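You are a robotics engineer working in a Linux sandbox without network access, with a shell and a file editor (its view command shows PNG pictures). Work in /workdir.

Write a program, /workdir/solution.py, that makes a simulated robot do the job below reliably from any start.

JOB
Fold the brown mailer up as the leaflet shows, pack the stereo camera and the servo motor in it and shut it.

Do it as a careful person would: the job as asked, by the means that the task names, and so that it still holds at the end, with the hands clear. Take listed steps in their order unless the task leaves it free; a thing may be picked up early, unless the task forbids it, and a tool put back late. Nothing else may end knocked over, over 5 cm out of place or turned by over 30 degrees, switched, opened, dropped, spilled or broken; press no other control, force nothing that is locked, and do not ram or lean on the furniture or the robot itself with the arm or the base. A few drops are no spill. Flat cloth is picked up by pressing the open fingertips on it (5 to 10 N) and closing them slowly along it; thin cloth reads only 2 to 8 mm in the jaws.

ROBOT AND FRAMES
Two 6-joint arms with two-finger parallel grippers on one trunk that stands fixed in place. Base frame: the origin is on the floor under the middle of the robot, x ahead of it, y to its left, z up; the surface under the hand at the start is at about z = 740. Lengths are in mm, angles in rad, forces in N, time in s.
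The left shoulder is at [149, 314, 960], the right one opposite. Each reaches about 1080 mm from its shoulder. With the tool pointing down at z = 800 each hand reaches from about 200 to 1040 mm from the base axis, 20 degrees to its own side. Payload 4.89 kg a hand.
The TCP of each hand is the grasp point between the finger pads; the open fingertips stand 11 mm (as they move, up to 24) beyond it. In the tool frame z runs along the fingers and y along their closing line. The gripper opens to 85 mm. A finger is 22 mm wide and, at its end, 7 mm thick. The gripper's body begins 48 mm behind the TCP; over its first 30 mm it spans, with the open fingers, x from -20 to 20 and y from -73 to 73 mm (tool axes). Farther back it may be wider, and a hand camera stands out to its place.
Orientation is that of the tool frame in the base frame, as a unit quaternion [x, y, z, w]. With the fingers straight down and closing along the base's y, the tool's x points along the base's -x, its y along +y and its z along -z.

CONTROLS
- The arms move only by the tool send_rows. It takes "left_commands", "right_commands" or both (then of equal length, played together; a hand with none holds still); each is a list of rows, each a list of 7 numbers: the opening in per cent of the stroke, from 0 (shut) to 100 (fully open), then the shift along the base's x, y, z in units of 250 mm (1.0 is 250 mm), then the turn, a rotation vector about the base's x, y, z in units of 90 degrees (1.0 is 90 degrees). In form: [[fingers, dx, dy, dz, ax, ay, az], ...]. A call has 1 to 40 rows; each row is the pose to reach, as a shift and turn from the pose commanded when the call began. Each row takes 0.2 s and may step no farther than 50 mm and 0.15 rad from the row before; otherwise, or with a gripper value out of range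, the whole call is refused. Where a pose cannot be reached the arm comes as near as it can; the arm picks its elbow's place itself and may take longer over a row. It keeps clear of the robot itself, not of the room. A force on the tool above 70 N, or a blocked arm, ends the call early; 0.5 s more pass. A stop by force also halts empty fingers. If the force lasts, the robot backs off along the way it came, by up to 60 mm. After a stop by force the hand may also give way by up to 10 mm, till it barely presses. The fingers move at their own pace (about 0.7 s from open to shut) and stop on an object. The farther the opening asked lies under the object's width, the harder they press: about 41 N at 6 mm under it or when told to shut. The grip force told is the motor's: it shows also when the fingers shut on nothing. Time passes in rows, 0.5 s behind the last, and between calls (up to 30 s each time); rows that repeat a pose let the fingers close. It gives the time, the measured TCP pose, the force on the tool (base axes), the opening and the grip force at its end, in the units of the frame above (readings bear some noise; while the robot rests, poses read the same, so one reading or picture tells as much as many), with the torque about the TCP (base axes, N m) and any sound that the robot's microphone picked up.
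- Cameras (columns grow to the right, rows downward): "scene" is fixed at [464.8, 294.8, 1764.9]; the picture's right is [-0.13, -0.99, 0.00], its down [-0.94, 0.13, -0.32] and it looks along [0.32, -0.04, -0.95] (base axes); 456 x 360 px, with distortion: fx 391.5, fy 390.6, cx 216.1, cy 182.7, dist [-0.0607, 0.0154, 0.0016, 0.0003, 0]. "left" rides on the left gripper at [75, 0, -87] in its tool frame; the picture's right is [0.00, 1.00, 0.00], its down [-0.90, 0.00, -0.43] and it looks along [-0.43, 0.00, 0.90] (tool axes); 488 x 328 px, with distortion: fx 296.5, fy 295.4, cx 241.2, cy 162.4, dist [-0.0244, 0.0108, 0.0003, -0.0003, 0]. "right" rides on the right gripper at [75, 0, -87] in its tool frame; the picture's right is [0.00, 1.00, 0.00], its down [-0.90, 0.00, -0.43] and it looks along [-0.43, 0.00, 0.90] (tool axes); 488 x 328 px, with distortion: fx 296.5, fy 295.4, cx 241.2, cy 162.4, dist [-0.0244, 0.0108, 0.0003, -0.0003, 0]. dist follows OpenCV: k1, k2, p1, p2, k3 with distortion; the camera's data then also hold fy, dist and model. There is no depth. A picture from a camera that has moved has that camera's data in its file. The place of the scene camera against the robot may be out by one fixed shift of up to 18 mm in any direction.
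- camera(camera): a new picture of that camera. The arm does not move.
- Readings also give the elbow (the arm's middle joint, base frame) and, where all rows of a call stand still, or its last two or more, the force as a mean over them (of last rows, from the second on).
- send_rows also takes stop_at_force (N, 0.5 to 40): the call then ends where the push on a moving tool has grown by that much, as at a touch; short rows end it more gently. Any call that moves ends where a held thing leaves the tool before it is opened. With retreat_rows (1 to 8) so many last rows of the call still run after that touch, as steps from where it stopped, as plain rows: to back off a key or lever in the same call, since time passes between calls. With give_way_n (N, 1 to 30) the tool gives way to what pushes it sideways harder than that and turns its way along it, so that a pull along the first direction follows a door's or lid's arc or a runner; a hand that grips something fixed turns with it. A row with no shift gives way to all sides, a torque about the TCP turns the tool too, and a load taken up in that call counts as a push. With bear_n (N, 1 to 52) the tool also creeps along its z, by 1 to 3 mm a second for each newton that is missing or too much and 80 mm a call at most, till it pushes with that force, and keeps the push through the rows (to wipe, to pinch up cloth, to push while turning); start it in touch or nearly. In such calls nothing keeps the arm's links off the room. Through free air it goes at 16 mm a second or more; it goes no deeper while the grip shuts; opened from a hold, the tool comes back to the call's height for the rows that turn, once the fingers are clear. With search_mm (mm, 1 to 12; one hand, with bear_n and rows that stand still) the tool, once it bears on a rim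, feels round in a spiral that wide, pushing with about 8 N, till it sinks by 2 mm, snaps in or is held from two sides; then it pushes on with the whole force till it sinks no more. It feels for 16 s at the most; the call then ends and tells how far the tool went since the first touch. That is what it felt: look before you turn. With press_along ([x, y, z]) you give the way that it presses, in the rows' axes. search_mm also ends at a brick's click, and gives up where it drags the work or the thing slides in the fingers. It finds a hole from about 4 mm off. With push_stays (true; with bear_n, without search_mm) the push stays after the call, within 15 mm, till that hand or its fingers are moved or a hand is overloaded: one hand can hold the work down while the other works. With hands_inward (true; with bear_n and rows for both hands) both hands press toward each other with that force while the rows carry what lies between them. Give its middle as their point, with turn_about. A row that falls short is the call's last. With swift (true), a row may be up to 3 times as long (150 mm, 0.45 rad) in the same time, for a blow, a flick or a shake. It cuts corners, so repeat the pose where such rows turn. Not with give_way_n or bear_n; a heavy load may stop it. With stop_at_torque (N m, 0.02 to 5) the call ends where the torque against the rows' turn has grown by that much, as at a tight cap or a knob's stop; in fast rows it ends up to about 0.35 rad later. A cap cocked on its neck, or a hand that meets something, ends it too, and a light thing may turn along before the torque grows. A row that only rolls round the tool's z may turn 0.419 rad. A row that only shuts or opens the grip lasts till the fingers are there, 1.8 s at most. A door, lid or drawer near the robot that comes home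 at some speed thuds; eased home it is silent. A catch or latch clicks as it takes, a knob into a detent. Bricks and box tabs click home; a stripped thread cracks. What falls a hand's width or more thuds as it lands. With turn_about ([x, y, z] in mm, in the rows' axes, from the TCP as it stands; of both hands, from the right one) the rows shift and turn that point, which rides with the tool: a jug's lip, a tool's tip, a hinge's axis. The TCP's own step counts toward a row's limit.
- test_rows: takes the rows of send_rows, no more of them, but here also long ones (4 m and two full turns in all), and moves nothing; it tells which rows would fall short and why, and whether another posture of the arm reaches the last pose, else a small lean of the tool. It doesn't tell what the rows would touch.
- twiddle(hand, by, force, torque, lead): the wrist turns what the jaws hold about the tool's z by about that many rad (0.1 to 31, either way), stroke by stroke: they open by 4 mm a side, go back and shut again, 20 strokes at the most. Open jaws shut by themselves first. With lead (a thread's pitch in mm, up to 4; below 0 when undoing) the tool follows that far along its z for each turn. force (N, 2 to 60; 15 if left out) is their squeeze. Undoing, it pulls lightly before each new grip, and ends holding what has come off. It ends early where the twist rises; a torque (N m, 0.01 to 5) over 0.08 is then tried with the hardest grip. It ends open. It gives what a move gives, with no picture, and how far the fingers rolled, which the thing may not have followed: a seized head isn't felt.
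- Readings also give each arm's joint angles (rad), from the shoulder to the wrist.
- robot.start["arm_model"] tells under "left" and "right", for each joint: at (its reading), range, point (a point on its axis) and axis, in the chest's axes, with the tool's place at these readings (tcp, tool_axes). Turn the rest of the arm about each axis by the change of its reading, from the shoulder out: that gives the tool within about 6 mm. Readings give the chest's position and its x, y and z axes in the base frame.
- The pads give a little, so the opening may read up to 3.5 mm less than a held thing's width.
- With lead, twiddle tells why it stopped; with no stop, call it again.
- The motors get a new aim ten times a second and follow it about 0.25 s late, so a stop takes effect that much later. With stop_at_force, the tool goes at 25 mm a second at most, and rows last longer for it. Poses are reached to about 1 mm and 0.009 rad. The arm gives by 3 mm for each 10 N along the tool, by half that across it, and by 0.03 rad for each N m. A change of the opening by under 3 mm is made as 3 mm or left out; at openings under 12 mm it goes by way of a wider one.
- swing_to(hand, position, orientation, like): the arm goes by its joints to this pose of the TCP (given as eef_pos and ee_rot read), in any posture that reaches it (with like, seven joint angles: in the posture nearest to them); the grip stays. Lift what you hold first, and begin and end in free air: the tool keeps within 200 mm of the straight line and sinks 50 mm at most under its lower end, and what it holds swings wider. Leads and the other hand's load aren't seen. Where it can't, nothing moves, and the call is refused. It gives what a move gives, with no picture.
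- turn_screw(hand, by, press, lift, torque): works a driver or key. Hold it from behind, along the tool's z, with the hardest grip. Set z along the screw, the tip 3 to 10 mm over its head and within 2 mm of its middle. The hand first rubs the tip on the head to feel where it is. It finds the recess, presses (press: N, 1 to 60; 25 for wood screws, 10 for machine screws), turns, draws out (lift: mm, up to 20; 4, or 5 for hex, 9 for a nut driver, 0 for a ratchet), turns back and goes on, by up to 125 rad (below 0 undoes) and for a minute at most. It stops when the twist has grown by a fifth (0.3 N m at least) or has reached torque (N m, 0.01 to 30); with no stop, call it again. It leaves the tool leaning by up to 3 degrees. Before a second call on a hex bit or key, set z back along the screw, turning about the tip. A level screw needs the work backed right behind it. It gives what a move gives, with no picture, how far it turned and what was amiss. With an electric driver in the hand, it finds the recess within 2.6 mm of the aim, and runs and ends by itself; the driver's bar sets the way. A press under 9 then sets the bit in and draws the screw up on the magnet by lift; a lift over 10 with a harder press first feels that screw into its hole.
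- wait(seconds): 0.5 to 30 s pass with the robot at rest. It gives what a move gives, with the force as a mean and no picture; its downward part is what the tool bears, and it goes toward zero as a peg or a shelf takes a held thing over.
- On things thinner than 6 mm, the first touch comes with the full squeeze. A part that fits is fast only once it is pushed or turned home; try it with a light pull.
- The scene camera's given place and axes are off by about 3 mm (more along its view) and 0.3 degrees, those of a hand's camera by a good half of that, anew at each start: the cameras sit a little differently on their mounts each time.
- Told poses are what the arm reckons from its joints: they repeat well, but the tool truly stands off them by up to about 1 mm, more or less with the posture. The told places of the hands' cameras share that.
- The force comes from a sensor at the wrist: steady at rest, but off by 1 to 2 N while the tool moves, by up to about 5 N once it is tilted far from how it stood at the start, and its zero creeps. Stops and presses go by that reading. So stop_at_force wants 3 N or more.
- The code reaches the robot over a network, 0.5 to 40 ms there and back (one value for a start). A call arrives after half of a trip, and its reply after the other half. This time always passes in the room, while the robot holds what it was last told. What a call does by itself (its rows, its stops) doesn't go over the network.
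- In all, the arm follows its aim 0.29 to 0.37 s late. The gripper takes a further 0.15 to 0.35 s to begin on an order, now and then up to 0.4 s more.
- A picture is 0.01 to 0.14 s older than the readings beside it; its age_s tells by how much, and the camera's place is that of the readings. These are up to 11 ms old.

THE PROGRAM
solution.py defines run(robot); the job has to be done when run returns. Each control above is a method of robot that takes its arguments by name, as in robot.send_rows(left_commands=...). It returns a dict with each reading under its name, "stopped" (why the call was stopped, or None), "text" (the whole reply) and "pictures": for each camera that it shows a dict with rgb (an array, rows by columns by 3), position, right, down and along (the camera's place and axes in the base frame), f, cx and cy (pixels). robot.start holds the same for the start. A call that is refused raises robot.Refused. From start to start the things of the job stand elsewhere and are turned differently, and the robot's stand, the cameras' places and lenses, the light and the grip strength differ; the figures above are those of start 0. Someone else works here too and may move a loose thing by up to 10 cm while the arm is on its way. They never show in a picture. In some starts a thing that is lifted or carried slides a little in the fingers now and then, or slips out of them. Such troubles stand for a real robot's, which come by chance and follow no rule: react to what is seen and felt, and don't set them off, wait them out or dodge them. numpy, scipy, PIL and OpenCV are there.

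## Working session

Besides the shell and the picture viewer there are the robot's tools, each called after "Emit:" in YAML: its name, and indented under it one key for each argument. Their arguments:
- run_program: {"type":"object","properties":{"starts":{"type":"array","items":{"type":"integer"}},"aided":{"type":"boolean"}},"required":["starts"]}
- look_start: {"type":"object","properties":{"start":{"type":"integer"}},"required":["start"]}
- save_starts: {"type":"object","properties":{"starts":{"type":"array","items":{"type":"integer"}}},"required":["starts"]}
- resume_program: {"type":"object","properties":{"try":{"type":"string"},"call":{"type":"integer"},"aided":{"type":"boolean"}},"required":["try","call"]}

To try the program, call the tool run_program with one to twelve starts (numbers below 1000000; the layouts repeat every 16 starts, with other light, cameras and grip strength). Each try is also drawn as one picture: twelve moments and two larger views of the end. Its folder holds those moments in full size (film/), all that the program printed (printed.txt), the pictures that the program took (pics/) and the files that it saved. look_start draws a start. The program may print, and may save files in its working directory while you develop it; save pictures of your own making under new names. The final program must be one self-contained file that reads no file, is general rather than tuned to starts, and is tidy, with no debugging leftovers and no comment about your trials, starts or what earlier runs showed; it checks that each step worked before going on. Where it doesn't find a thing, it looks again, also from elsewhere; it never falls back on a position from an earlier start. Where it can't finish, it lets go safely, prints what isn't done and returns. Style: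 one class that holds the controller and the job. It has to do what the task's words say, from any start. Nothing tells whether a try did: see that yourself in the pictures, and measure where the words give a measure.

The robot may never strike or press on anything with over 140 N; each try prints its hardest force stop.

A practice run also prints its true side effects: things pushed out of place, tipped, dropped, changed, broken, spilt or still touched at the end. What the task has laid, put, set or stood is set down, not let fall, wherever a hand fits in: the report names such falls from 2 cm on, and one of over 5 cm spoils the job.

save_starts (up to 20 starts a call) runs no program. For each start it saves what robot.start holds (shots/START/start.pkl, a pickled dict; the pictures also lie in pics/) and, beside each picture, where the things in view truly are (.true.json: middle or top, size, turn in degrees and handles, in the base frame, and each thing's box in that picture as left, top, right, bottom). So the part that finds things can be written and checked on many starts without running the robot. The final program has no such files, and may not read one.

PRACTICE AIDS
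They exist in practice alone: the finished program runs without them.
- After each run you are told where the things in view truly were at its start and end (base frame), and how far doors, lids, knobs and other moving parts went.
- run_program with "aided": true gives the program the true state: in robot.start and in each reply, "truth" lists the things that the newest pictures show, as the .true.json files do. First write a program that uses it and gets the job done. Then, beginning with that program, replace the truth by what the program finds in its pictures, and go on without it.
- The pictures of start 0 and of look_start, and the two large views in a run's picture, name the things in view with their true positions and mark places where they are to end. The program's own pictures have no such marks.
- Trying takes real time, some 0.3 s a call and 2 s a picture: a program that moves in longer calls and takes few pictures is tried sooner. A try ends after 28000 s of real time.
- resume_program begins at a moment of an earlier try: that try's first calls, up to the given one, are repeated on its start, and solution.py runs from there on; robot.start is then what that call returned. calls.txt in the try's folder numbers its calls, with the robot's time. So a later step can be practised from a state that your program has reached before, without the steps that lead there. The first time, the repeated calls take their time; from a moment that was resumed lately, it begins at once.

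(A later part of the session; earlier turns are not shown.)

```bash
cd /workdir; cat src/c_see.py; ls runs/042_start0 | head -80 | tr '\n' ' '; cut -c1-220 runs/042_start0/log.txt | tail -60
```

```text
    # ------------------------------------------------------------------ seeing

    def panel(self, name, folds=None):
        """Where the points of a panel of the flat blank stand, with the creases as they are or at `folds`."""
        if name is None:
            return self.box
        parent, point, axis = CREASES[name]
        return self.panel(parent, folds) @ spin(axis, {**self.folds, **(folds or {})}[name], point)

    def picture(self, camera):
        return self.prepared(camera, self.robot.camera(camera=camera)["pictures"][camera])

    def prepared(self, camera, shot):
        """A picture with the camera's pose, and with its colours given as multiples of the table's.  A camera's
        colour cast is taken from its first picture, in which the table is the large pale thing."""
        pose = shift(shot["position"])
        pose[:3, :3] = np.column_stack([shot["right"], shot["down"], shot["along"]])
        rgb = np.asarray(shot["rgb"], np.float32) + 2
        soft = cv2.blur(rgb, (5, 5)).reshape(-1, 3)
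        if camera not in self.casts:
            pale = soft[soft.sum(1) >= np.percentile(soft.sum(1), 70)]
            self.casts[camera] = np.median(pale / pale.mean(1, keepdims=True), axis=0)
        warmth, light = hues(soft / self.casts[camera])
        bare = np.abs(warmth) < 0.06
        exposure = max(np.percentile(light[bare], 80) if bare.mean() > 0.03 else 0, 0.9 * np.percentile(light, 80))
        return {**shot, "camera": camera, "pose": pose, "rgb": (rgb / self.casts[camera] / exposure).astype(np.float32)}

    def pixels(self, shot, points):
        local = apply(np.linalg.inv(shot["pose"] @ nudge(self.mounts[shot["camera"]])), points)
        x, y = (local[..., k] / np.maximum(local[..., 2], 10) for k in (0, 1))
        k1, k2, p1, p2, k3 = shot.get("dist", np.zeros(5))
        r2 = np.minimum(x * x + y * y, 1.5)
        radial = 1 + k1 * r2 + k2 * r2 ** 2 + k3 * r2 ** 3
        return np.stack([shot["cx"] + shot["f"] * (x * radial + 2 * p1 * x * y + p2 * (r2 + 2 * x * x)),
                         shot["cy"] + shot.get("fy", shot["f"]) * (y * radial + p1 * (r2 + 2 * y * y) + 2 * p2 * x * y)], -1)

    def sample(self, shot, pixels):
        """The colours at these pixels; black outside the picture."""
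        return cv2.remap(shot["rgb"], np.clip(pixels, -9, 9999).astype(np.float32), None, cv2.INTER_LINEAR)

    def plan_view(self, shot, corner, cells, cell, height=0.0):
        """The picture as seen from straight above: rows run along y and columns along x, from `corner`."""
        x, y = np.meshgrid(corner[0] + cell * np.arange(cells[0]), corner[1] + cell * np.arange(cells[1]))
        return self.sample(shot, self.pixels(shot, np.stack([x, y, np.full(x.shape, self.table + height)], -1)))

    def silhouette(self, shape, place):
        """A mask of the mailer; `place` turns points of the base frame into pixels of the mask."""
        mask = np.zeros(shape, np.uint8)
        for name, corners in OUTLINES.items():
            faces = place(apply(self.panel(name), np.vstack([corners + HALF_CARD * W, corners - HALF_CARD * W])))
            cv2.fillConvexPoly(mask, cv2.convexHull(np.round(np.clip(faces, -3000, 3000) * 8).astype(np.int32)), 1, shift=3)
        return mask

    def spot_mailer(self, shot):
        """Searches the whole scene picture for the mailer's silhouette and takes that as its rough pose."""
        warmth, light = hues(self.plan_view(shot, MAP_CORNER, MAP_CELLS, MAP_CELL))
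        card = np.where(light > 0.2, np.clip((warmth - 0.2) / 0.12, -1, 1), 0).astype(np.float32)
        eye, start, half, best = shot["pose"][:3, 3], self.box, 290 // MAP_CELL, (-np.inf,)

        def on_table(points):
            flat = eye[:2] + (points[:, :2] - eye[:2]) * (self.table - eye[2]) / (points[:, 2:] - eye[2])
            return (flat - start[:2, 3]) / MAP_CELL + half

        for yaw in range(0, 360, 3):
            self.box = shift(start[:3, 3]) @ spin(W, yaw)
            mask = self.silhouette((2 * half + 1,) * 2, on_table)
            pattern = (mask - 0.7 * (cv2.dilate(mask, np.ones((9, 9), np.uint8)) - mask)).astype(np.float32)
            score = cv2.filter2D(card, -1, pattern / np.abs(pattern).sum(), borderType=cv2.BORDER_CONSTANT)
            _, top, _, cell = cv2.minMaxLoc(score)
            best = max(best, (top, yaw, cell))
        top, yaw, cell = best
        self.box = shift(*(MAP_CORNER + MAP_CELL * np.array(cell)), self.table + HALF_CARD) @ spin(W, yaw) if top > 0.4 else start
        return top

    def find_edges(self, shot, reach):
        """Follows the silhouette that the mailer should have and looks up to `reach` mm to both sides of it for
        the step from card to table.  Gives the marks found on each panel, their pixels and the edges' normals."""
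        mask = self.silhouette(shot["rgb"].shape[:2], lambda points: self.pixels(shot, points))
        found, tried = {}, 0
        for name, (points, outward) in MARKS.items():
            pose = self.panel(name)
            at, ahead, above, outside = (self.pixels(shot, apply(pose, points + step)) for step in (0, np.cross(W, outward), W, outward))
            normal = (ahead - at)[:, ::-1] * (1, -1)
            normal /= np.linalg.norm(normal, axis=1, keepdims=True) + 1e-9
            normal *= np.where(((outside - at) * normal).sum(1) < 0, -1, 1)[:, None]
            marks = points + HALF_CARD * np.sign(((above - at) * normal).sum(1))[:, None] * W
            at = self.pixels(shot, apply(pose, marks))
            scale = shot["f"] / np.linalg.norm(apply(pose, marks) - shot["pose"][:3, 3], axis=1)
            probe = np.round(at + 3 * normal).astype(int)
            keep = ((at > 5) & (at < np.array(mask.shape[::-1]) - 6)).all(1)
            keep[keep] = mask[probe[keep, 1], probe[keep, 0]] == 0
            if not keep.any():
                continue
            marks, at, normal = marks[keep], at[keep], normal[keep]
            span = max(2, reach * np.median(scale[keep]))
            offsets = np.arange(-int(2 * span) - 7, int(2 * span) + 8) / 2
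            lines = at[:, None] + offsets[:, None] * normal[:, None]
            colours = np.mean([self.sample(shot, lines + k * normal[:, None, ::-1] * (1, -1)) for k in (-1, 0, 1)], axis=0)
            warmth, light = hues(colours)
            clear = colours[..., 2] - 0.7 * colours[..., 0]
            rise = clear[:, 9:-5] - clear[:, 5:-9]
            valid = (warmth[:, :-14] > 0.2) & (warmth[:, 14:] < 0.12) & (light[:, :-14] > 0.08) & (light[:, 14:] > 0.4)
            peak = np.argmax(np.where(valid, rise, -1), axis=1)
            rows = np.flatnonzero(valid[np.arange(len(peak)), peak])
            tried += (light[:, len(offsets) // 2] > 0.25).sum()
            near = clear[rows[:, None], peak[rows, None] + 7 + np.arange(-5, 6)]
            share = np.clip((near - near[:, :1]) / np.maximum(near[:, -1:] - near[:, :1], 0.03), -0.2, 1.2)
            offset = offsets[peak[rows] + 7] + 2.75 - share.sum(1) / 2
            if len(rows):
                found[name] = marks[rows], at[rows] + offset[:, None] * normal[rows], normal[rows]
        return found, tried

    def fit_mailer(self, shots, play=4.0, calibrate=()):
        """Fits the mailer's pose and folds to its edges in the pictures, and the mounts of the cameras named in
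        `calibrate`.  `play` is how far the mailer may be off.  Gives the share and number of edges that fit."""
        box, folds, mounts = self.box, dict(self.folds), dict(self.mounts)
        spread = np.r_[play, play, play / 2, [9 if folds[name] else 1.2 for name in CREASES],
                       np.ravel([[12] * 3 + [0.35] * 3 if camera == "scene" else [1.8] * 3 + [0.2] * 3 for camera in calibrate])]
        state = np.zeros(len(spread))

        def adopt(values):
            self.box = box @ nudge(np.r_[values[:2], 0, 0, 0, values[2]])
            self.folds = {name: folds[name] + change for name, change in zip(CREASES, values[3:])}
            for camera, change in zip(calibrate, values[3 + len(CREASES):].reshape(-1, 6)):
                self.mounts[camera] = mounts[camera] + change

        def misses(values):
            adopt(values)
            return np.concatenate([[]] + [((self.pixels(shot, apply(self.panel(name), marks)) - at) * normal).sum(1)
                                          for shot, (found, _) in zip(shots, edges) for name, (marks, at, normal) in found.items()])

        for reach in (3 * play + 4, 2 * play + 2, play + 2, 3, 2):
            adopt(state)
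            edges = [self.find_edges(shot, reach) for shot in shots]
            miss = misses(state)
            slope = np.column_stack([(misses(state + 0.05 * step) - miss) / 0.05 for step in np.eye(len(state))])
            step = np.zeros(len(state))
            for width in np.geomspace(reach, max(0.6, reach / 8), 12):
                weight = 1 / (1 + ((miss + slope @ step) / width) ** 2) ** 2 / max(1, width) ** 2
                information = slope.T @ (slope * weight[:, None]) + np.diag(spread ** -2.0)
                step = -np.linalg.solve(information, slope.T @ (weight * miss) + state / spread ** 2)
            state += step
        self.miss, self.edges = misses(state), edges
        good = (np.abs(self.miss) < 1.5).sum()
        doubt = np.sqrt(np.diag(np.linalg.inv(information)))
        self.seen = {name: self.folds[name] for name, error in zip(CREASES, doubt[3:]) if error < 4}
        self.doubt = doubt
        self.folds = folds
        return good / max(1, sum(tried for _, tried in edges)), good

    def find_item(self, shot, name, near=None):
        """The pose of the stereo camera (a blue bar) or the servo (black, with an orange label), or None.
        Unless it is sought `near` a place, it has to lie by itself on the table."""
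        corner, cells, cell = (MAP_CORNER, 3 * np.array(MAP_CELLS), MAP_CELL / 3) if near is None else (near[:2] - 160, (320, 320), 1)
        colours = self.plan_view(shot, corner, cells, cell, 18 if name == SERVO else 10)
        warmth, light = hues(colours)
        green = colours[..., 1] / (colours[..., 0] + 1e-3)
        mask = (warmth > 0.55) & (green > 0.44) & (green < 0.72) & (light > 0.25) if name == SERVO else (warmth < -0.55) & (light > 0.06)

        def shades(pose, points):
            return hues(self.sample(shot, self.pixels(shot, apply(pose, points))))

        best = (0.9, None)
        for blob in blobs(cv2.morphologyEx(mask.astype(np.uint8), cv2.MORPH_CLOSE, disc(3 / cell))):
            middle, sides, angle = cv2.minAreaRect(blob)
            misfit = np.abs(np.log((np.sort(sides)[::-1] + 1) * cell / ((33, 21) if name == SERVO else (92, 38)))).max()
            if misfit > 0.6:
                continue
            pose = shift(*(corner + cell * np.array(middle)), self.table) @ spin(W, angle + 90 * (sides[0] < sides[1]))
            if name == SERVO:
                dark = (shades(pose, [[(u, s * v, 9) for u in range(-14, 15, 2) for v in range(13, 27)] for s in (1, -1)])[1] < 0.45).mean(1)
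                pose = pose @ spin(W, 180 * np.argmax(dark)) @ shift(8.5 * V)
                misfit += max(0, 0.5 - dark.max())
            if near is None:
                half = ITEM_OUTLINES[name][0] + 25
                warmth, light = shades(pose, [[(half[0] * cos(turn), half[1] * sin(turn), 0) for turn in range(0, 360, 10)]])
                misfit += 1.2 * np.mean((light < 0.5) | (warmth < -0.1) | (warmth > 0.4))
            best = (misfit, pose) if misfit < best[0] else best
        return best[1]

    def map_table(self, shots):
        """Maps how far each place is from the table's edge, from other things on it and from tall things."""
        ours = self.silhouette(MAP_CELLS[::-1], lambda points: (points[:, :2] - MAP_CORNER) / MAP_CELL)
        for name, pose in self.items.items():
            cv2.fillConvexPoly(ours, np.round((apply(pose, ITEM_OUTLINES[name])[:, :2] - MAP_CORNER) / MAP_CELL).astype(np.int32), 1)
        ours, bare, lit = cv2.dilate(ours, disc(4)), np.zeros_like(ours), np.zeros_like(ours)
        for shot in shots:
            warmth, light = hues(cv2.GaussianBlur(self.plan_view(shot, MAP_CORNER, MAP_CELLS, MAP_CELL), (0, 0), 0.6))
            plain = (np.abs(warmth) < 0.085) & (cv2.morphologyEx(light, cv2.MORPH_GRADIENT, disc(1)) < 0.085)
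            for mask, least in ((bare, 0.33), (lit, 0.57)):
                mask |= cv2.morphologyEx((plain & (light > least)).astype(np.uint8) | ours, cv2.MORPH_OPEN, disc(6))
        lit &= cv2.drawContours(np.zeros_like(lit), [max(blobs(lit), key=cv2.contourArea)], 0, 1, -1) & (1 - ours)
        top = cv2.dilate(cv2.fillConvexPoly(np.zeros_like(lit), cv2.convexHull(cv2.findNonZero(lit)), 1), disc(1))
        things = cv2.morphologyEx(cv2.erode(top, disc(3)) & (1 - cv2.dilate(bare, disc(1))), cv2.MORPH_OPEN, disc(2))
        tall = cv2.drawContours(np.zeros_like(bare), [blob for blob in blobs(things) if cv2.contourArea(blob) * MAP_CELL ** 2 > 25000], -1, 1, -1)
        self.maps = {name: MAP_CELL * (cv2.distanceTransform(free, cv2.DIST_L2, 5) - cv2.distanceTransform(1 - free, cv2.DIST_L2, 5)).clip(-200, 200)
                     for name, free in (("edge", top), ("things", 1 - things), ("tall", 1 - tall))}

    def room(self, kind, points):
        cells = np.clip(np.round((np.asarray(points)[..., :2] - MAP_CORNER) / MAP_CELL), 0, np.array(MAP_CELLS) - 1).astype(int)
        return self.maps[kind][cells[..., 1], cells[..., 0]]

    def look_down(self, hand, target, azimuth, height=400):
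        """A picture of a place on the table from above, with the camera on the side `azimuth` of it."""
        side = level(azimuth)
        self.fly(hand, frame(np.r_[target[:2], self.table + height - 98] + (0.36 * height - 75) * side, -W, side), OPEN)
        return self.picture(hand)

    def view_mailer(self, hand, turn=0):
        """A picture of the mailer from above, from the shoulder's side of it or `turn` degrees round from there."""
        middle = apply(self.box, 45 * V)
        home = np.array(self.arms[hand]["point"][0]) + self.now["chest position"] - middle
        return self.look_down(hand, middle, np.degrees(np.arctan2(home[1], home[0])) + turn * SIDE[hand])

    def sight(self, shot, play=3.0):
        """Corrects the mailer's pose by a picture.  Tells whether the picture shows it about where it should be."""
        box = self.box
        share, count = self.fit_mailer([shot], play)
        if share < 0.5 or count < 25:
            self.box, self.seen = box, {}
        return bool(self.seen) or self.box is not box

    def find_mailer(self, hand):
        """Measures the mailer's pose from above; where it isn't there, the scene camera looks for it first."""
        for turn in (-30, 30, -30):
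            if self.sight(self.view_mailer(hand, turn), 7):
                return
            self.park(hand)
            scene = self.picture("scene")
            self.spot_mailer(scene)
            self.sight(scene, 5)
        raise RuntimeError("the mailer isn't to be found")

    def calibrate(self, hand, play):
        """Looks at the blank from two sides, which tells its pose and how the hand's camera sits on its mount."""
        shots = [self.view_mailer(hand, turn) for turn in (55, -55)]
        self.mounts[hand] = np.zeros(6)
        share, count = self.fit_mailer(shots, play, [hand])
        if share > 0.6 and count > 150 and np.abs(self.mounts[hand][:3]).max() < 7:
            return True
        self.mounts[hand] = np.zeros(6)
        return False

    def survey(self):
        """Finds the blank and the two items, sets the scene camera right by the hand's, and maps the table."""
        for _ in range(4):
            self.park(*HANDS)
            scene = self.picture("scene")
            near = self.look_down("left", (420, 0), 110)
            if self.spot_mailer(scene) < 0.4:
                continue
            self.fit_mailer([scene], 5)
            rough = self.box
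            if self.calibrate("left", 10) and np.linalg.norm((self.box - rough)[:3, 3]) < 32:
                break
        else:
            raise RuntimeError("the blank isn't to be found")
        self.mounts["scene"][:3] += (self.box - rough)[:3, 3] @ scene["pose"][:3, :3]
        self.fit_mailer([scene], 1, ["scene"])
        self.note_items(near, scene)
        self.map_table([scene, near])

    def note_items(self, *shots):
        for name in ITEM_OUTLINES:
            for shot in shots:
                pose = self.find_item(shot, name)
                if pose is not None:
                    self.items[name] = pose

calls.txt film film.png log.txt look_020.pk look_028.pk look_039.pk look_041.pk look_043.pk look_045.pk look_050.pk look_055.pk look_062.pk look_070.pk look_077.pk look_086.pk look_095.pk look_103.pk look_111.pk look_119.pk look_128.pk look_137.pk look_147.pk look_154.pk look_164.pk look_171.pk pics printed.txt solution.py state_bring_blank.pk state_fold_back.pk state_fold_end_walls.pk state_fold_left_ears.pk state_fold_right_ears.pk state_lock_right.pk state_raise_sides.pk == bring_blank call 18 t 40
  handle 66 right inner -1.0 -1.0 31 spot [515.   5.]
  fit20 tip_up l 0.80/39 moved [ 0.5 -0.1 -0.2] err [ 0.1 -0.3  0.1] 
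   [24] stopped in row 18 (left hand): the held thing left the tool; the commanded pose is now the measured one
  T scoop ri15 | d [ 7.7 -0.3] -0 z742 tilt0  L[-2.  3. -3.] g24.3/0
  fit39 find_mailer l 1.00/226 moved [0.2 0.4 0.2] err [-0.8  0.4  0.2] 
== fold_end_walls call 39 t 89
   [42] right hand out of reach, approached as far as the arm can: row 6 (row 6: the arm would meet the other arm; short by 6.0 mm and 0.105 rad)
  fit43 fold_end_walls r 0.99/394 moved [ 1.3  0.2 -0.2] err [ 0.5  0.6 -0. ]  [ 0.4  0.3  0.9 -0.   0.   0. ]
  T raise_front_wall  | d [-0.5 -0.6] 0 z742 tilt0 
  T raise_front_wall  | d [0. 1.] 0 z741 tilt0  R[ 1. -7. 26.] g0.0/30
  T shovel f16 | d [-1.  4.] 0 z741 tilt0  L[-2.  2. -3.] g40.0/0 R[-0.  4. 23.] g0.0/31
== fold_back call 60 t 135
  T pinch f67 ri34 | d [ 0. -1.] 0 z743 tilt1  L[-4.  0. -3.] g2.7/36 R[0. 2. 1.] g34.0/0
  fit70 tip_up l 0.89/51 moved [ 2.7 -2.4 -2.9] err [-0.4  1.6  0.1] 
  T shovel f67 lbe11 ri34 | d [ 0.4 -2.6] -0 z742 tilt0  L[-3. -2. -1.] g40.5/0 R[-1.  1.  6.] g2.7/36
== fold_left_ears call 84 t 195
  T pinch b54 f67 lbe15 ri34 | d [0. 0.] -0 z742 tilt0  L[-4. -2. -2.] g35.9/0 R[0. 2. 4.] g2.7/36
  T pinch b52 f67 lbe61 ri34 | d [0. 0.] -0 z741 tilt0  L[-1.  2. -2.] g33.5/0 R[-2.  0.  7.] g2.7/36
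== fold_right_ears call 101 t 239
  T pinch b52 f67 lbe61 lfe64 ri34 | d [0. 0.] -0 z741 tilt0  L[-4. -0. -2.] g34.0/0 R[-1. -0.  7.] g2.7/36
  T pinch b53 f67 lbe61 lfe64 ri34 | d [0. 0.] -0 z742 tilt0  L[-3. -2.  7.] g3.2/36 R[ 1.  1. -0.] g34.0/0
  T pinch b53 f67 lbe61 lfe64 rfe65 ri34 | d [-1.  -0.1] -0 z742 tilt0  L[-6. -1.  7.] g3.2/36
== raise_sides call 126 t 307
  T shovel b52 f67 lbe61 lfe64 rbe72 rfe65 ri34 | d [0. 0.] -0 z742 tilt0  L[-6. -3.  7.] g2.7/36
  T pinch b55 f67 lbe61 lfe64 rbe79 rfe79 ri38 ro50 | d [2.  0.1] -1 z744 tilt1  L[-3.  2.  8.] g3.2/36
  fit147 tip_up l 0.89/62 moved [ 0.9 -4.2 -1.5] err [-0.7  2.7  0.5] 
  T shovel b57 f67 lbe61 lfe64 li14 rbe79 rfe79 ri38 ro49 | d [-0.3 -2.8] -0 z742 tilt0  L[-4. -2. -2.] g40.5/0
== lock_right call 161 t 389
  T right_walls b58 f89 lbe75 li27 rbe79 rfe85 ri38 ro47 | d [ 1.6 -5.9] -3 z742 tilt0  R[ 2. -3.  9.] g2.7/36
  T roll_side b92 f89 lbe88 lfe84 li27 lo40 l-6 ri38 | d [1.  0.2] -0 z741 tilt0  L[-3. -1. 14.] g12.7/0 R[-2. -0.  0.] g0.0/32
   [173] stopped in row 11 (right hand): the held thing left the tool; the commanded pose is now the measured one
   [175] stopped in row 6 (right hand): the held thing left the tool; the commanded pose is now the measured one
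   [179] stopped in row 3 (right hand): the held thing left the tool; the commanded pose is now the measured one
   [182] stopped in row 7 (right hand): the held thing left the tool; the commanded pose is now the measured one
Traceback (most recent call last):
  File "solution.py", line 1303, in run
    script(b)
    ~~~~~~^^^
  File "solution.py", line 1321, in script
    try: step()
         ~~~~^^
  File "solution.py", line 1169, in lock_right
    self.seat_tabs("right")
    ~~~~~~~~~~~~~~^^^^^^^^^
  File "solution.py", line 924, in seat_tabs
    raise RuntimeError(f"the tabs of the {hand} side wall aren't in their slots")
RuntimeError: the tabs of the right side wall aren't in their slots
```

View /workdir/runs/042_start0/film.png

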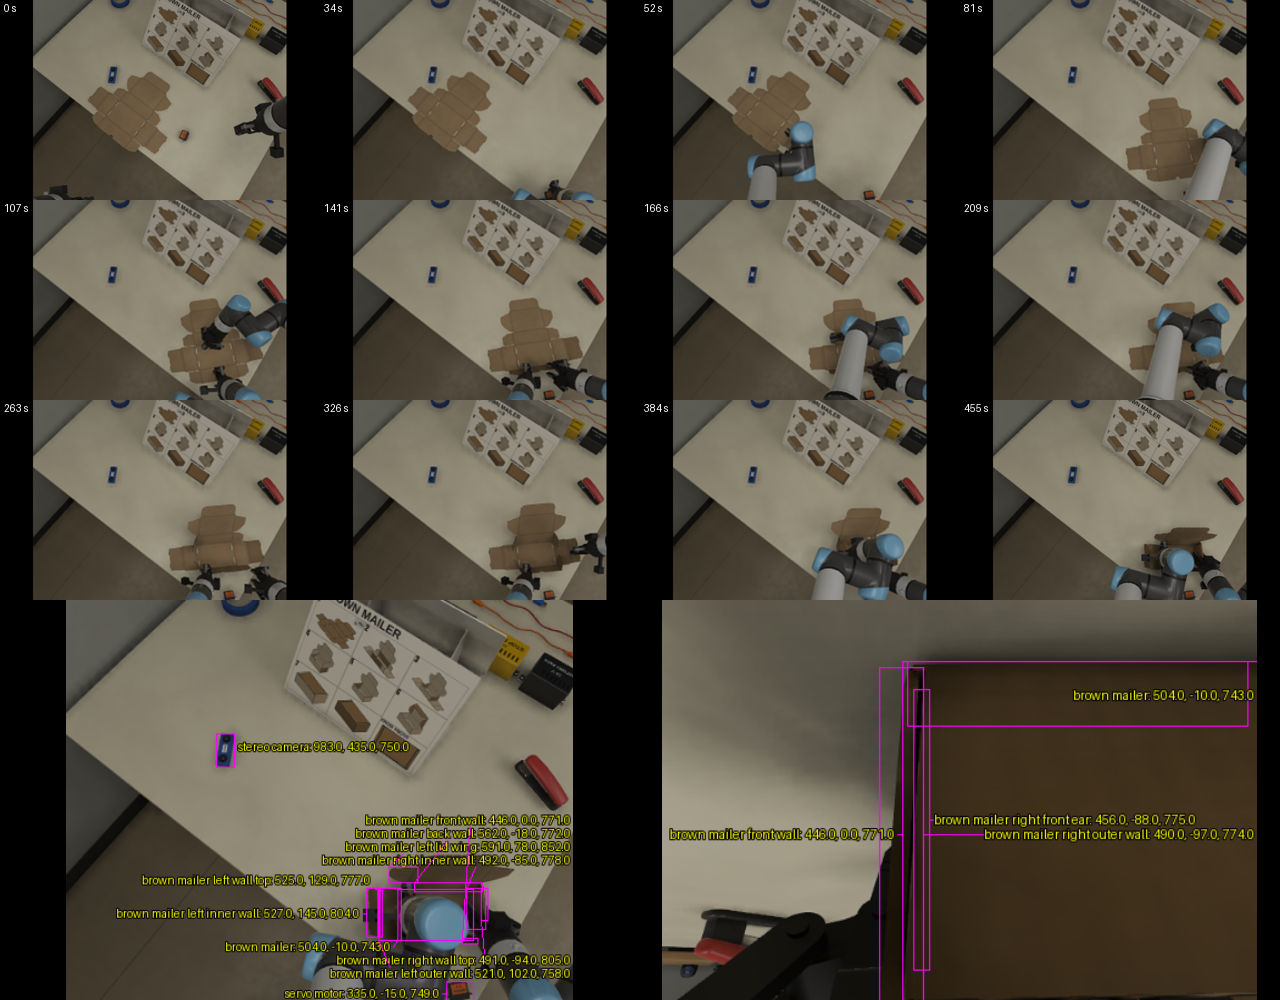

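```bash
cd /workdir; cat src/f_pack.py src/g_shut.py src/h_job.py; tail -14 runs/042_start0/calls.txt | cut -c1-200; cat dev/build.py
```

```text
    # ------------------------------------------------------------------ the items

    def seek(self, hand, name):
        """Looks for an item that isn't where it was: with the scene camera, then from above all round."""
        self.park(hand)
        pose = self.find_item(self.picture("scene"), name)
        last = self.items.get(name, self.spot)[:2, 3]
        for x, y in (np.clip(last, (330, -150), (850, 450)), (430, 0), (800, 100), (850, 400)):
            if pose is None:
                pose = self.find_item(self.look_down(hand, (x, y), 180), name)
        if pose is None:
            raise RuntimeError(f"the {name} isn't to be found")
        self.items[name] = pose

    def item_grasp(self, hand, name):
        """The fingertips' pose and opening for taking an item.  Where it is far away the hand leans, and the jaws
        may come at a slant, for they turn the item as they shut."""
        pose, best = self.items[name], (np.inf,)
        middle = apply(pose, (-5, -2, 0) if name == SERVO else (0, 0, 0))
        for cost, lean, twist in sorted((lean + 1.2 * abs(twist), lean, twist) for lean in (0, 14, 22, 30, 37, 44, 51)
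                                        for twist in (0, -14, 14, -28, 28, -42, 42)):
            for end, camera in ((0, 1), (180, 1), (0, -1), (180, -1))[:4 if 0 < lean < 40 else 2] if cost < best[0] else ():
                ahead = level(heading(pose) + end + twist)
                grasp = frame(middle + sin(lean) * (7 * ahead + 11 * W) + 3.5 * W, sin(lean) * ahead - cos(lean) * W, camera * ahead)
                hazard = self.hazard(hand, grasp)
                if np.isfinite(hazard):
                    hazard += self.hazard(hand, grasp @ shift(-100 * W)) + 2 * abs(self.joints_for(hand, grasp @ shift(-18 * W))[5])
                    best = min(best, (cost + hazard, end, camera, grasp, OPEN if twist else 66), key=lambda choice: choice[0])
        if np.isinf(best[0]):
            raise RuntimeError(f"the {name} is out of reach")
        return best[3:]

    def holds_item(self, hand):
        return self.now[hand + "_finger_gap"] > self.gap[hand] + 3

    def pick(self, hand, name):
        """Takes an item and lifts it just clear of the table.  Gives the pose in which it was taken."""
        for _ in range(6):
            if name not in self.items:
                self.seek(hand, name)
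            expected, (grasp, gap) = self.items[name], self.item_grasp(hand, name)
            self.fly(hand, grasp @ shift(-100 * W), gap)
            pose = self.find_item(self.picture(hand), name, expected[:3, 3])
            if pose is None:
                self.seek(hand, name)
                continue
            if name == CAMERA and abs(wrapped(heading(pose) - heading(expected))) > 90:
                pose = pose @ spin(W, 180)
            self.items[name], change = pose, np.linalg.inv(expected) @ pose
            if np.linalg.norm(change[:2, 3]) > 15 or abs(heading(change)) > 15:
                continue
            grasp = pose @ np.linalg.inv(expected) @ grasp
            if not self.move({hand: [(grasp @ shift(-45 * W), gap), (grasp, gap)]}, step=12):
                self.move({hand: [(grasp, part) for part in np.arange(gap, 12, -6)] + [(grasp, 12)] * 4})
                self.move({hand: [(shift(12 * W) @ grasp, 12)]}, step=6)
                if self.holds_item(hand):
                    return grasp
            self.let_go(hand, gap, 60)
        raise RuntimeError(f"the {name} can't be picked up")

    def carry(self, hand, way):
        return not self.move({hand: way}, step=16, turn=6, carrying=True) and self.holds_item(hand)

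    def set_down(self, hand, pose, ease=10):
        """Lowers what the hand holds until it stands and eases the jaws.  False if it stands too high for that."""
        self.move({hand: [(shift(-2 * W) @ pose, self.gap[hand])]}, step=5, stop_at_force=5)
        if self.tips(hand)[2, 3] > pose[2, 3] + 25:
            return False
        self.grip(hand, self.now[hand + "_finger_gap"] + ease)
        return True

    def shift_item(self, hand, name, grasp, place, azimuth=None):
        """Carries an item low over the table and sets it down at `place`, with the hand turned to `azimuth`."""
        turn = 0 if azimuth is None else azimuth - heading(grasp)
        goal = shift(*place[:2], 0) @ spin(W, turn) @ shift(*-grasp[:2, 3], 0) @ grasp
        arrived = self.carry(hand, self.route(hand, shift(12 * W) @ goal, self.gap[hand])) and self.set_down(hand, goal)
        here = self.tips(hand)
        self.items[name] = placed(*here[:2, 3], self.table, heading(here))
        self.let_go(hand, 66, 70)
        return arrived

    def clear_work_spot(self):
        """The servo waits between the work spot and the robot, out of the blank's way."""
        self.spot = self.work_spot()
        place = apply(self.spot, SERVO_PLACE)
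        for _ in range(4):
            if self.shift_item("left", SERVO, self.pick("left", SERVO), place, heading(self.spot) + 180):
                return
        raise RuntimeError("the servo keeps slipping")

    def staging_place(self, hand, name):
        """The nearest free place where the hand can take an item upright."""
        shoulder = np.array(self.arms[hand]["point"][0][:2])
        places = np.stack(np.meshgrid(np.arange(400, 950, 10), np.arange(-200, 700, 10)), -1).reshape(-1, 2)
        cost = (np.maximum(0, np.linalg.norm(places - shoulder, axis=1) - 820) + np.maximum(0, 310 - np.linalg.norm(places - self.box[:2, 3], axis=1))
                + np.maximum(0, 85 - self.room("edge", places)) + np.maximum(0, 130 - self.room("things", places)))
        return places[np.argmin(4 * cost + np.linalg.norm(places - self.items[name][:2, 3], axis=1))]

    def overhang(self, hand):
        """How far the middle of the stereo camera is off the fingertips' toward the hand's camera."""
        shot, reach = self.picture(hand), np.arange(15, 90, 0.5)
        warmth, light = hues(self.sample(shot, self.pixels(shot, apply(self.tips(hand), [[(x, y, 2.5) for x in reach] for y in (-8, 0, 8)]))))
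        blue = ((warmth < -0.45) & (light > 0.04)).sum(0) >= 2
        return reach[blue].max() - 45 if blue.any() else np.inf

    def lay_in(self, hand, name):
        """Carries an item round the lid, over the wall and down into its half of the mailer.  The hand leans
        inward there, which lets the item lie farther out than the fingers' backs would allow."""
        s = SIDE[hand]

        def over(u, v, w, lean=0):
            return self.box @ frame((u, v, w), (s * sin(lean), sin(6), -1), -V), self.gap[hand]

        here = apply(np.linalg.inv(self.box), self.tips(hand)[:3, 3])
        behind = [(s * 215, v, 14) for v in (170, 3) if v < here[1]]
        entry = (s * 160, 3) if behind or here[1] > -110 else (s * 30, -135)
        if not self.carry(hand, self.route(hand, *over(*entry, 16), apply(self.box, behind) if behind else ())):
            return False
        if not self.carry(hand, [over(*entry, 72), over(s * 26, 3, 72, 10)]):
            return False
        v = 4 + (self.overhang(hand) if name == CAMERA else 0)
        if abs(v - 4) < 16 and self.carry(hand, [over(s * 34, v, 72, 10)]) and self.set_down(hand, over(s * 34, v, 5, 10)[0], 7):
            self.back_off(hand, 85)
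            return True
        if self.holds_item(hand) and self.carry(hand, [over(s * 30, 3, 75), over(*entry, 75), over(*entry, 16)]):
            self.set_down(hand, over(*entry, 3)[0])
        return False

    def pack(self, hand, name):
        for _ in range(7):
            grasp = self.pick(hand, name)
            if grasp[2, 2] > -cos(5):
                self.shift_item(hand, name, grasp, self.staging_place(hand, name))
            elif self.lay_in(hand, name):
                return
            else:
                here = self.tips(hand)
                self.items[name] = placed(*here[:2, 3], self.table, heading(here))
                self.let_go(hand, 50, 70)
        raise RuntimeError(f"the {name} won't go in")


    # ------------------------------------------------------------------ shutting

    def press_side(self, hand):
        """Holds the mailer down by the outer edge of a side wall's top, clear of the lid."""
        s = SIDE[hand]
        pose = self.box @ frame((s * (89.5 + 5.5 * cos(20)), -20, 60.5 - 5.5 * sin(20)), (-s * sin(20), 0, -cos(20)), s * U)
        self.travel(hand, shift(40 * W) @ pose, 0, self.detour(hand, -40))
        self.move({hand: [(shift(4 * W) @ pose, 0)]}, step=15)
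        free = self.force(hand)
        self.move({hand: [(shift(-8 * W) @ pose, 0)] * 2}, step=3)
        self.bear_down(hand, 22, free)

    def fold_wing(self, hand):
        """Bends the wing forward from above, then squeezes it flat against the lid so that it stays square."""
        s, wing = SIDE[hand], hand + " wing"
        grasp = frame((s * 107, 182, 0), (-s * sin(15), -cos(15), 0), s * U)
        self.pinch(hand, self.panel(wing) @ grasp, 0, via=self.detour(hand), standoff=55)
        self.bend(hand, wing, grasp, {wing: 112}, hold=3)
        self.bend(hand, wing, grasp, {wing: 58})
        self.let_go(hand, 20, 55)

        def clamp(u, gap, behind=2.0):
            return self.panel("lid") @ frame((s * u, 177, gap / 2 - HALF_CARD - behind), (-s * sin(60), -cos(60), 0), V), gap

        self.travel(hand, *clamp(135, 40, 7))
        self.move({hand: [clamp(100, 40, 7), clamp(70, 38, 4), clamp(50, 35)]}, step=6)
        self.move({hand: [clamp(48, gap, 0) for gap in (30, 26, 22, 18, 14)] + [clamp(48, 10, 0)] * 12})
        self.move({hand: [clamp(48, gap) for gap in (18, 26, 34)] + [clamp(70, 38, 4), clamp(125, 40, 7)]}, step=12)
        self.folds[wing] = 87

    def fold_tuck_flap(self, hand):
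        grasp = frame((25 * SIDE[hand], 248, 0), -V, SIDE[hand] * U)
        self.pinch(hand, self.panel("tuck") @ grasp, 0, standoff=45,
                   via=[apply(self.box, (140 * SIDE[hand], 54, 235))])
        self.bend(hand, "tuck", grasp, {"tuck": 40, "lid": -22}, {"tuck": 88, "lid": -25}, hold=6)
        self.bend(hand, "tuck", grasp, {"tuck": 47, "lid": -5})
        self.let_go(hand, 20, 45)

    def on_card(self, name, v, lid, tuck=90):
        """A point on the outside of the lid or the tuck flap, in the mailer's frame."""
        return apply(np.linalg.inv(self.box) @ self.panel(name, {"lid": lid, "tuck": tuck}), (0, v, -HALF_CARD))

    def fingertips(self, hand, back, front):
        """The hand with the inner edges of its fingertips at these two points."""
        return self.box @ frame((back + front) / 2, np.cross(U, front - back), SIDE[hand] * U), np.linalg.norm(front - back)

    def shut_lid(self, hand):
        """The front finger folds the tuck flap into the jaws; both fingers carry it down behind the front wall;
        then the front finger lets go and the back one takes the lid the rest of the way."""
        def folding(tuck, gap):
            front = self.on_card("tuck", 259, 0, tuck)
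            return self.fingertips(hand, front + gap * np.array([0, cos(30), -sin(30)]), front)

        def carrying(lid, tuck, deep):
            return self.fingertips(hand, self.on_card("lid", 217.5 - deep, lid), self.on_card("tuck", 217.5 + deep, lid, tuck))

        def finishing(lid, lean, gap):
            back = self.on_card("lid", 192, lid)
            return self.fingertips(hand, back, back + gap * np.array([0, -cos(lean), -sin(lean)]))

        pose, gap = folding(25, 60)
        self.travel(hand, shift(30 * W) @ pose, gap, [self.tips(hand)[:3, 3] + 25 * W])
        self.move({hand: [(pose, gap)]}, step=12)
        self.move({hand: [folding(tuck, min(60, 60 - 0.45 * (tuck - 90))) for tuck in range(30, 121, 5)] + [carrying(0, 120, 41.5)] * 3})
        self.move({hand: [carrying(lid, 120, 41.5 - lid * 0.27) for lid in range(3, 52, 3)]})
        self.move({hand: [carrying(lid, tuck, 27) for lid, tuck in ((55, 120), (58, 119), (61, 117), (64, 114), (67, 110), (70, 106), (72, 103))]}, step=4)
        self.move({hand: [finishing(73, 25, 48), finishing(76, 12, 55), finishing(80, 0, 55), finishing(90, -8, 55)]}, step=4)
        self.folds.update(lid=90, tuck=90)

    def press_lid(self, hand):
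        top = self.box @ frame(self.on_card("lid", 207, 90), -W, SIDE[hand] * U)
        self.move({hand: [(shift(18 * W) @ self.tips(hand), self.gap[hand])] + [(shift(18 * W) @ top, 0)] * 4})
        self.move({hand: [(shift(-5 * W) @ top, 0)] * 15}, step=4)
        self.move({hand: [(shift(60 * W) @ top, 0)]}, step=10)

    # ------------------------------------------------------------------ the job

    def fold_end_walls(self):
        self.calibrate("right", 3)
        self.raise_front_wall()

    def fold_back(self):
        self.hold_front("right")
        self.raise_back_wall("left")

    def fold_left_ears(self):
        self.fold_back_ear("left")
        self.fold_front_ear("left")

    def fold_right_ears(self):
        self.hold_front("left")
        self.fold_front_ear("right")
        self.fold_back_ear("right")

    def raise_sides(self):
        self.raise_side("right")
        self.hold_front("right")
        self.raise_side("left")

    def lock_right(self):
        self.right_walls("left")
        self.roll_side("right")
        self.seat_tabs("right")

    def lock_left(self):
        self.back_off("left", 80)
        self.roll_side("left")
        self.seat_tabs("left")
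        for hand in HANDS:
            self.let_go(hand, 24, 90)
        for side in HANDS:
            self.folds.update({side + " front ear": 90, side + " back ear": 90, side + " outer": 90, side + " top": 90, side + " inner": 90})
        self.folds.update(front=90, back=90)

    def pack_camera(self):
        self.park("right")
        self.find_mailer("left")
        self.pack("left", CAMERA)
        self.park("left")

    def pack_servo(self):
        self.pack("right", SERVO)

    def fold_wings(self):
        self.find_mailer("right")
        self.park("right")
        self.press_side("left")
        self.fold_wing("right")
        self.press_side("right")
        self.back_off("left", 70)
        self.fold_wing("left")

    def shut(self):
        self.fold_tuck_flap("left")
        self.shut_lid("left")
        self.press_lid("left")
        self.back_off("right", 80)

    def steps(self):
        return (self.survey, self.clear_work_spot, self.bring_blank, self.fold_end_walls, self.fold_back, self.fold_left_ears,
                self.fold_right_ears, self.raise_sides, self.lock_right, self.lock_left, self.pack_camera, self.pack_servo, self.fold_wings, self.shut)
169 404.9 s send_rows
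170 409.7 s send_rows
171 409.7 s camera
172 417.4 s send_rows
173 420.3 s send_rows
174 423.2 s send_rows
175 426.7 s send_rows
176 433.7 s send_rows
177 435.4 s send_rows
178 441.9 s send_rows
179 443.6 s send_rows
180 445.6 s send_rows
181 453.2 s send_rows
182 455.3 s send_rows
#!/usr/bin/env python3
"""build.py                      -> final solution.py
   build.py script.py [run stage] [-stop]  -> dev solution.py"""
import sys, glob, pickle, base64
src = ''.join(open(f).read() for f in sorted(glob.glob('/workdir/src/*.py'))).rstrip() + '\n'
args = [a for a in sys.argv[1:] if not a.startswith('-')]; stop = [a[1:] for a in sys.argv[1:] if a.startswith('-')]
if args:
    src += open('/workdir/dev/harness.py').read() + open(args[0]).read()
    state, resume = '', None
    if len(args) > 1:
        d = glob.glob('/workdir/runs/%03d_start%s' % (int(args[1].split('_')[0]), (args[1].split('_') + ['*'])[1]))[0]; resume = args[3] if len(args) > 3 else args[2]
        raw = open('%s/state_%s.pk' % (d, args[2]), 'rb').read(); state = base64.b64encode(raw).decode()
        print('resume try', d.split('/')[-1], 'call', pickle.loads(raw)[0])
    src += '\nSTATE = %r\nRESUME = %r\nSTOP = _STOP = %r\n' % (state, resume, stop[0] if stop else None)
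compile(src, 'solution.py', 'exec')
open('/workdir/solution.py', 'w').write(src)
```

```bash
cd /workdir; cat dev/v_looks.py
```

```text
"""v_looks.py glob [draw]: refit the saved looks from a disturbed start"""
exec(open('/workdir/dev/off.py').read())
src=open('/workdir/dev/harness.py').read(); exec(src[src.index('SHORT ='):src.index('DEFAULTS')])
b=make(0); ims=[]; rng=np.random.default_rng(1)
for f in sorted(glob.glob('/workdir/runs/'+sys.argv[1])):
    d=pickle.load(open(f,'rb')); t=d['truth']; who=[w for w in d['who'] if w not in ('script','run','<module>','picture','travel')]
    if 'brown mailer' not in t or (len(sys.argv)>2 and not re.search(sys.argv[2],' '.join(who))): continue
    sh=dict(d['shot']); sh['rgb']=sh['rgb'].astype(np.float32); b.mounts=d['mounts']; b.folds=d['folds']; T=tbox(t['brown mailer'])
    tf={TRUE[n[13:]]:x['now'] for n,x in t.items() if n[13:] in TRUE}; o=[]
    for k in range(2):
        b.box=T@nudge(np.r_[(3,-3)[k],(2,-3)[k],0,0,0,(1.5,-1.5)[k]]); r=b.fit_mailer([sh],3); o.append(err(b,T))
    print(f[-6:-3],sh['camera'][0],'/'.join(who[-2:])[:26],'%.2f/%d'%r,*o,'sd',b.doubt[:3],' '.join('%s%d/%d'%(SHORT[k],a,tf[k]) for k,a in b.seen.items() if k in tf and abs(a-tf[k])>4))
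    im=draw(b,sh,z=1); cv2.putText(im,f[-6:-3],(3,15),0,.5,(255,255,0)); ims.append(im)
if len(sys.argv)>3: sheet(ims[:16],int(sys.argv[3]))
```

```bash
cd /workdir; ls runs/042_start0/film runs/042_start0/pics | tr '\n' ' '; cat dev/mont.py; python3 dev/v_looks.py '042_start0/look_*' . 4 | cut -c1-170
```

```text
runs/042_start0/film: 00_0s.png 01_34s.png 02_52s.png 03_81s.png 04_107s.png 05_141s.png 06_166s.png 07_209s.png 08_263s.png 09_326s.png 10_384s.png 11_455s.png  runs/042_start0/pics: 027_left.json 027_left.png 038_left.json 038_left.png 052_left.json 052_left.png 055_right.json 055_right.png 057_right.json 057_right.png 060_right.json 060_right.png 066_left.json 066_left.png 072_left.json 072_left.png 081_right.json 081_right.png 091_left.json 091_left.png 100_left.json 100_left.png 111_left.json 111_left.png 123_left.json 123_left.png 132_left.json 132_left.png 142_right.json 142_right.png 151_right.json 151_right.png 162_right.json 162_right.png 172_right.json 172_right.png 183_left.json 183_left.png 191_left.json 191_left.png 202_left.json 202_left.png 210_right.json 210_right.png import sys
from PIL import Image,ImageDraw
def mont(files,out,cols=3,scale=1.0):
    ims=[Image.open(f).convert('RGB') for f in files]
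    ims=[i.resize((int(i.width*scale),int(i.height*scale)),Image.LANCZOS) for i in ims]
    W=max(i.width for i in ims);H=max(i.height for i in ims);rows=-(-len(ims)//cols)
    M=Image.new('RGB',(W*cols,H*rows))
    for k,(i,f) in enumerate(zip(ims,files)):
        ImageDraw.Draw(i).text((3,3),f.split('/')[-1],fill=(255,255,0)); M.paste(i,((k%cols)*W,(k//cols)*H))
    M.save(out)
if __name__=='__main__': mont(sys.argv[4:],sys.argv[1],int(sys.argv[2]),float(sys.argv[3]))
020 l bring_blank/tip_up 0.80/39 [ 0.1 -0.2  0.1] [ 0.  -0.3  0.1] sd [0.3 0.6 0.2] 
028 l bring_blank/scoop 0.90/149 [ 0.8 -0.   0.4] [ 0.7 -0.   0.4] sd [0.5 0.2 0.1] 
039 l view_mailer/look_down 1.00/226 [-0.7  0.4  0.2] [-0.8  0.4  0.1] sd [0.3 0.2 0.1] 
041 r view_mailer/look_down 0.99/206 [ 1.3  1.4 -0. ] [ 1.2  1.4 -0.1] sd [0.2 0.2 0.1] 
043 r view_mailer/look_down 0.99/188 [ 1.5  1.1 -0. ] [ 1.4  1.  -0.1] sd [0.3 0.3 0.1] 
045 r fold_end_walls/raise_front 0.87/72 [ 0.5  0.8 -0.1] [-1.3 -0.5 -0.4] sd [0.9 0.6 0.2] 
050 l fold_end_walls/raise_front 0.91/42 [-0.2 -0.5  0.1] [-0.7 -0.5  0. ] sd [0.7 0.1 0.1] 
055 l raise_front_wall/shovel 0.89/85 [-0. -1. -0.] [-0.6 -1.8 -0.2] sd [0.7 0.9 0.2] 
062 r hold_front/pinch 0.51/54 [2.2 1.3 0.6] [-2.7 -2.1 -1. ] sd [1.9 1.5 0.6] 
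070 l raise_back_wall/tip_up 0.91/52 [-0.5  1.2 -0. ] [-2.1 -0.2 -0.6] sd [0.7 0.5 0.2] 
077 l raise_back_wall/shovel 0.94/123 [ 0.6  1.5 -0.4] [ 0.2  1.3 -0.5] sd [0.4 0.3 0.1] 
086 l fold_back_ear/pinch 0.50/62 [ 1.6  0.8 -0.5] [ 0.4 -0.  -0.8] sd [1.1 0.5 0.2] 
095 l fold_front_ear/pinch 0.70/54 [0.  1.4 0.3] [-1.6 -0.4 -0.5] sd [0.9 1.  0.4] 
103 l hold_front/pinch 0.59/57 [ 3.2  0.3 -0. ] [-0.2 -0.4 -0.5] sd [1.8 0.5 0.2] 
111 r fold_front_ear/pinch 0.60/56 [ 1.2 -1.2  0.2] [ 0.4 -0.4 -0.2] sd [0.9 1.4 0.6] 
119 r fold_back_ear/pinch 0.61/79 [-0.4 -0.1 -0.3] [-1.6 -0.6 -0.2] sd [0.8 0.6 0.2] 
128 r raise_side/shovel 0.78/100 [ 0.9 -0.4 -0. ] [-0.2 -0.3 -0.1] sd [0.7 0.4 0.2] 
137 r hold_front/pinch 0.58/56 [ 4.3 -0.4  1.3] [-2.3  0.8  0.3] sd [0.4 0.3 0.2] f72/67 lbe72/61
147 l raise_side/tip_up 0.84/58 [-0.5  1.6  0.1] [-0.7  0.7 -0.2] sd [0.3 0.5 0.2] b48/56
154 l raise_side/shovel 0.72/88 [ 0.2  1.3 -0.1] [ 0.1  1.  -0.2] sd [0.5 0.4 0.2] 
164 l lock_right/right_walls 0.80/102 [0.9 0.7 0.3] [0.7 0.5 0.2] sd [0.2 0.3 0.1] 
171 r lock_right/roll_side 0.72/145 [-0.1 -0.5 -0.4] [-0.5 -0.5 -0.4] sd [0.6 0.2 0.1] l0/-6
```

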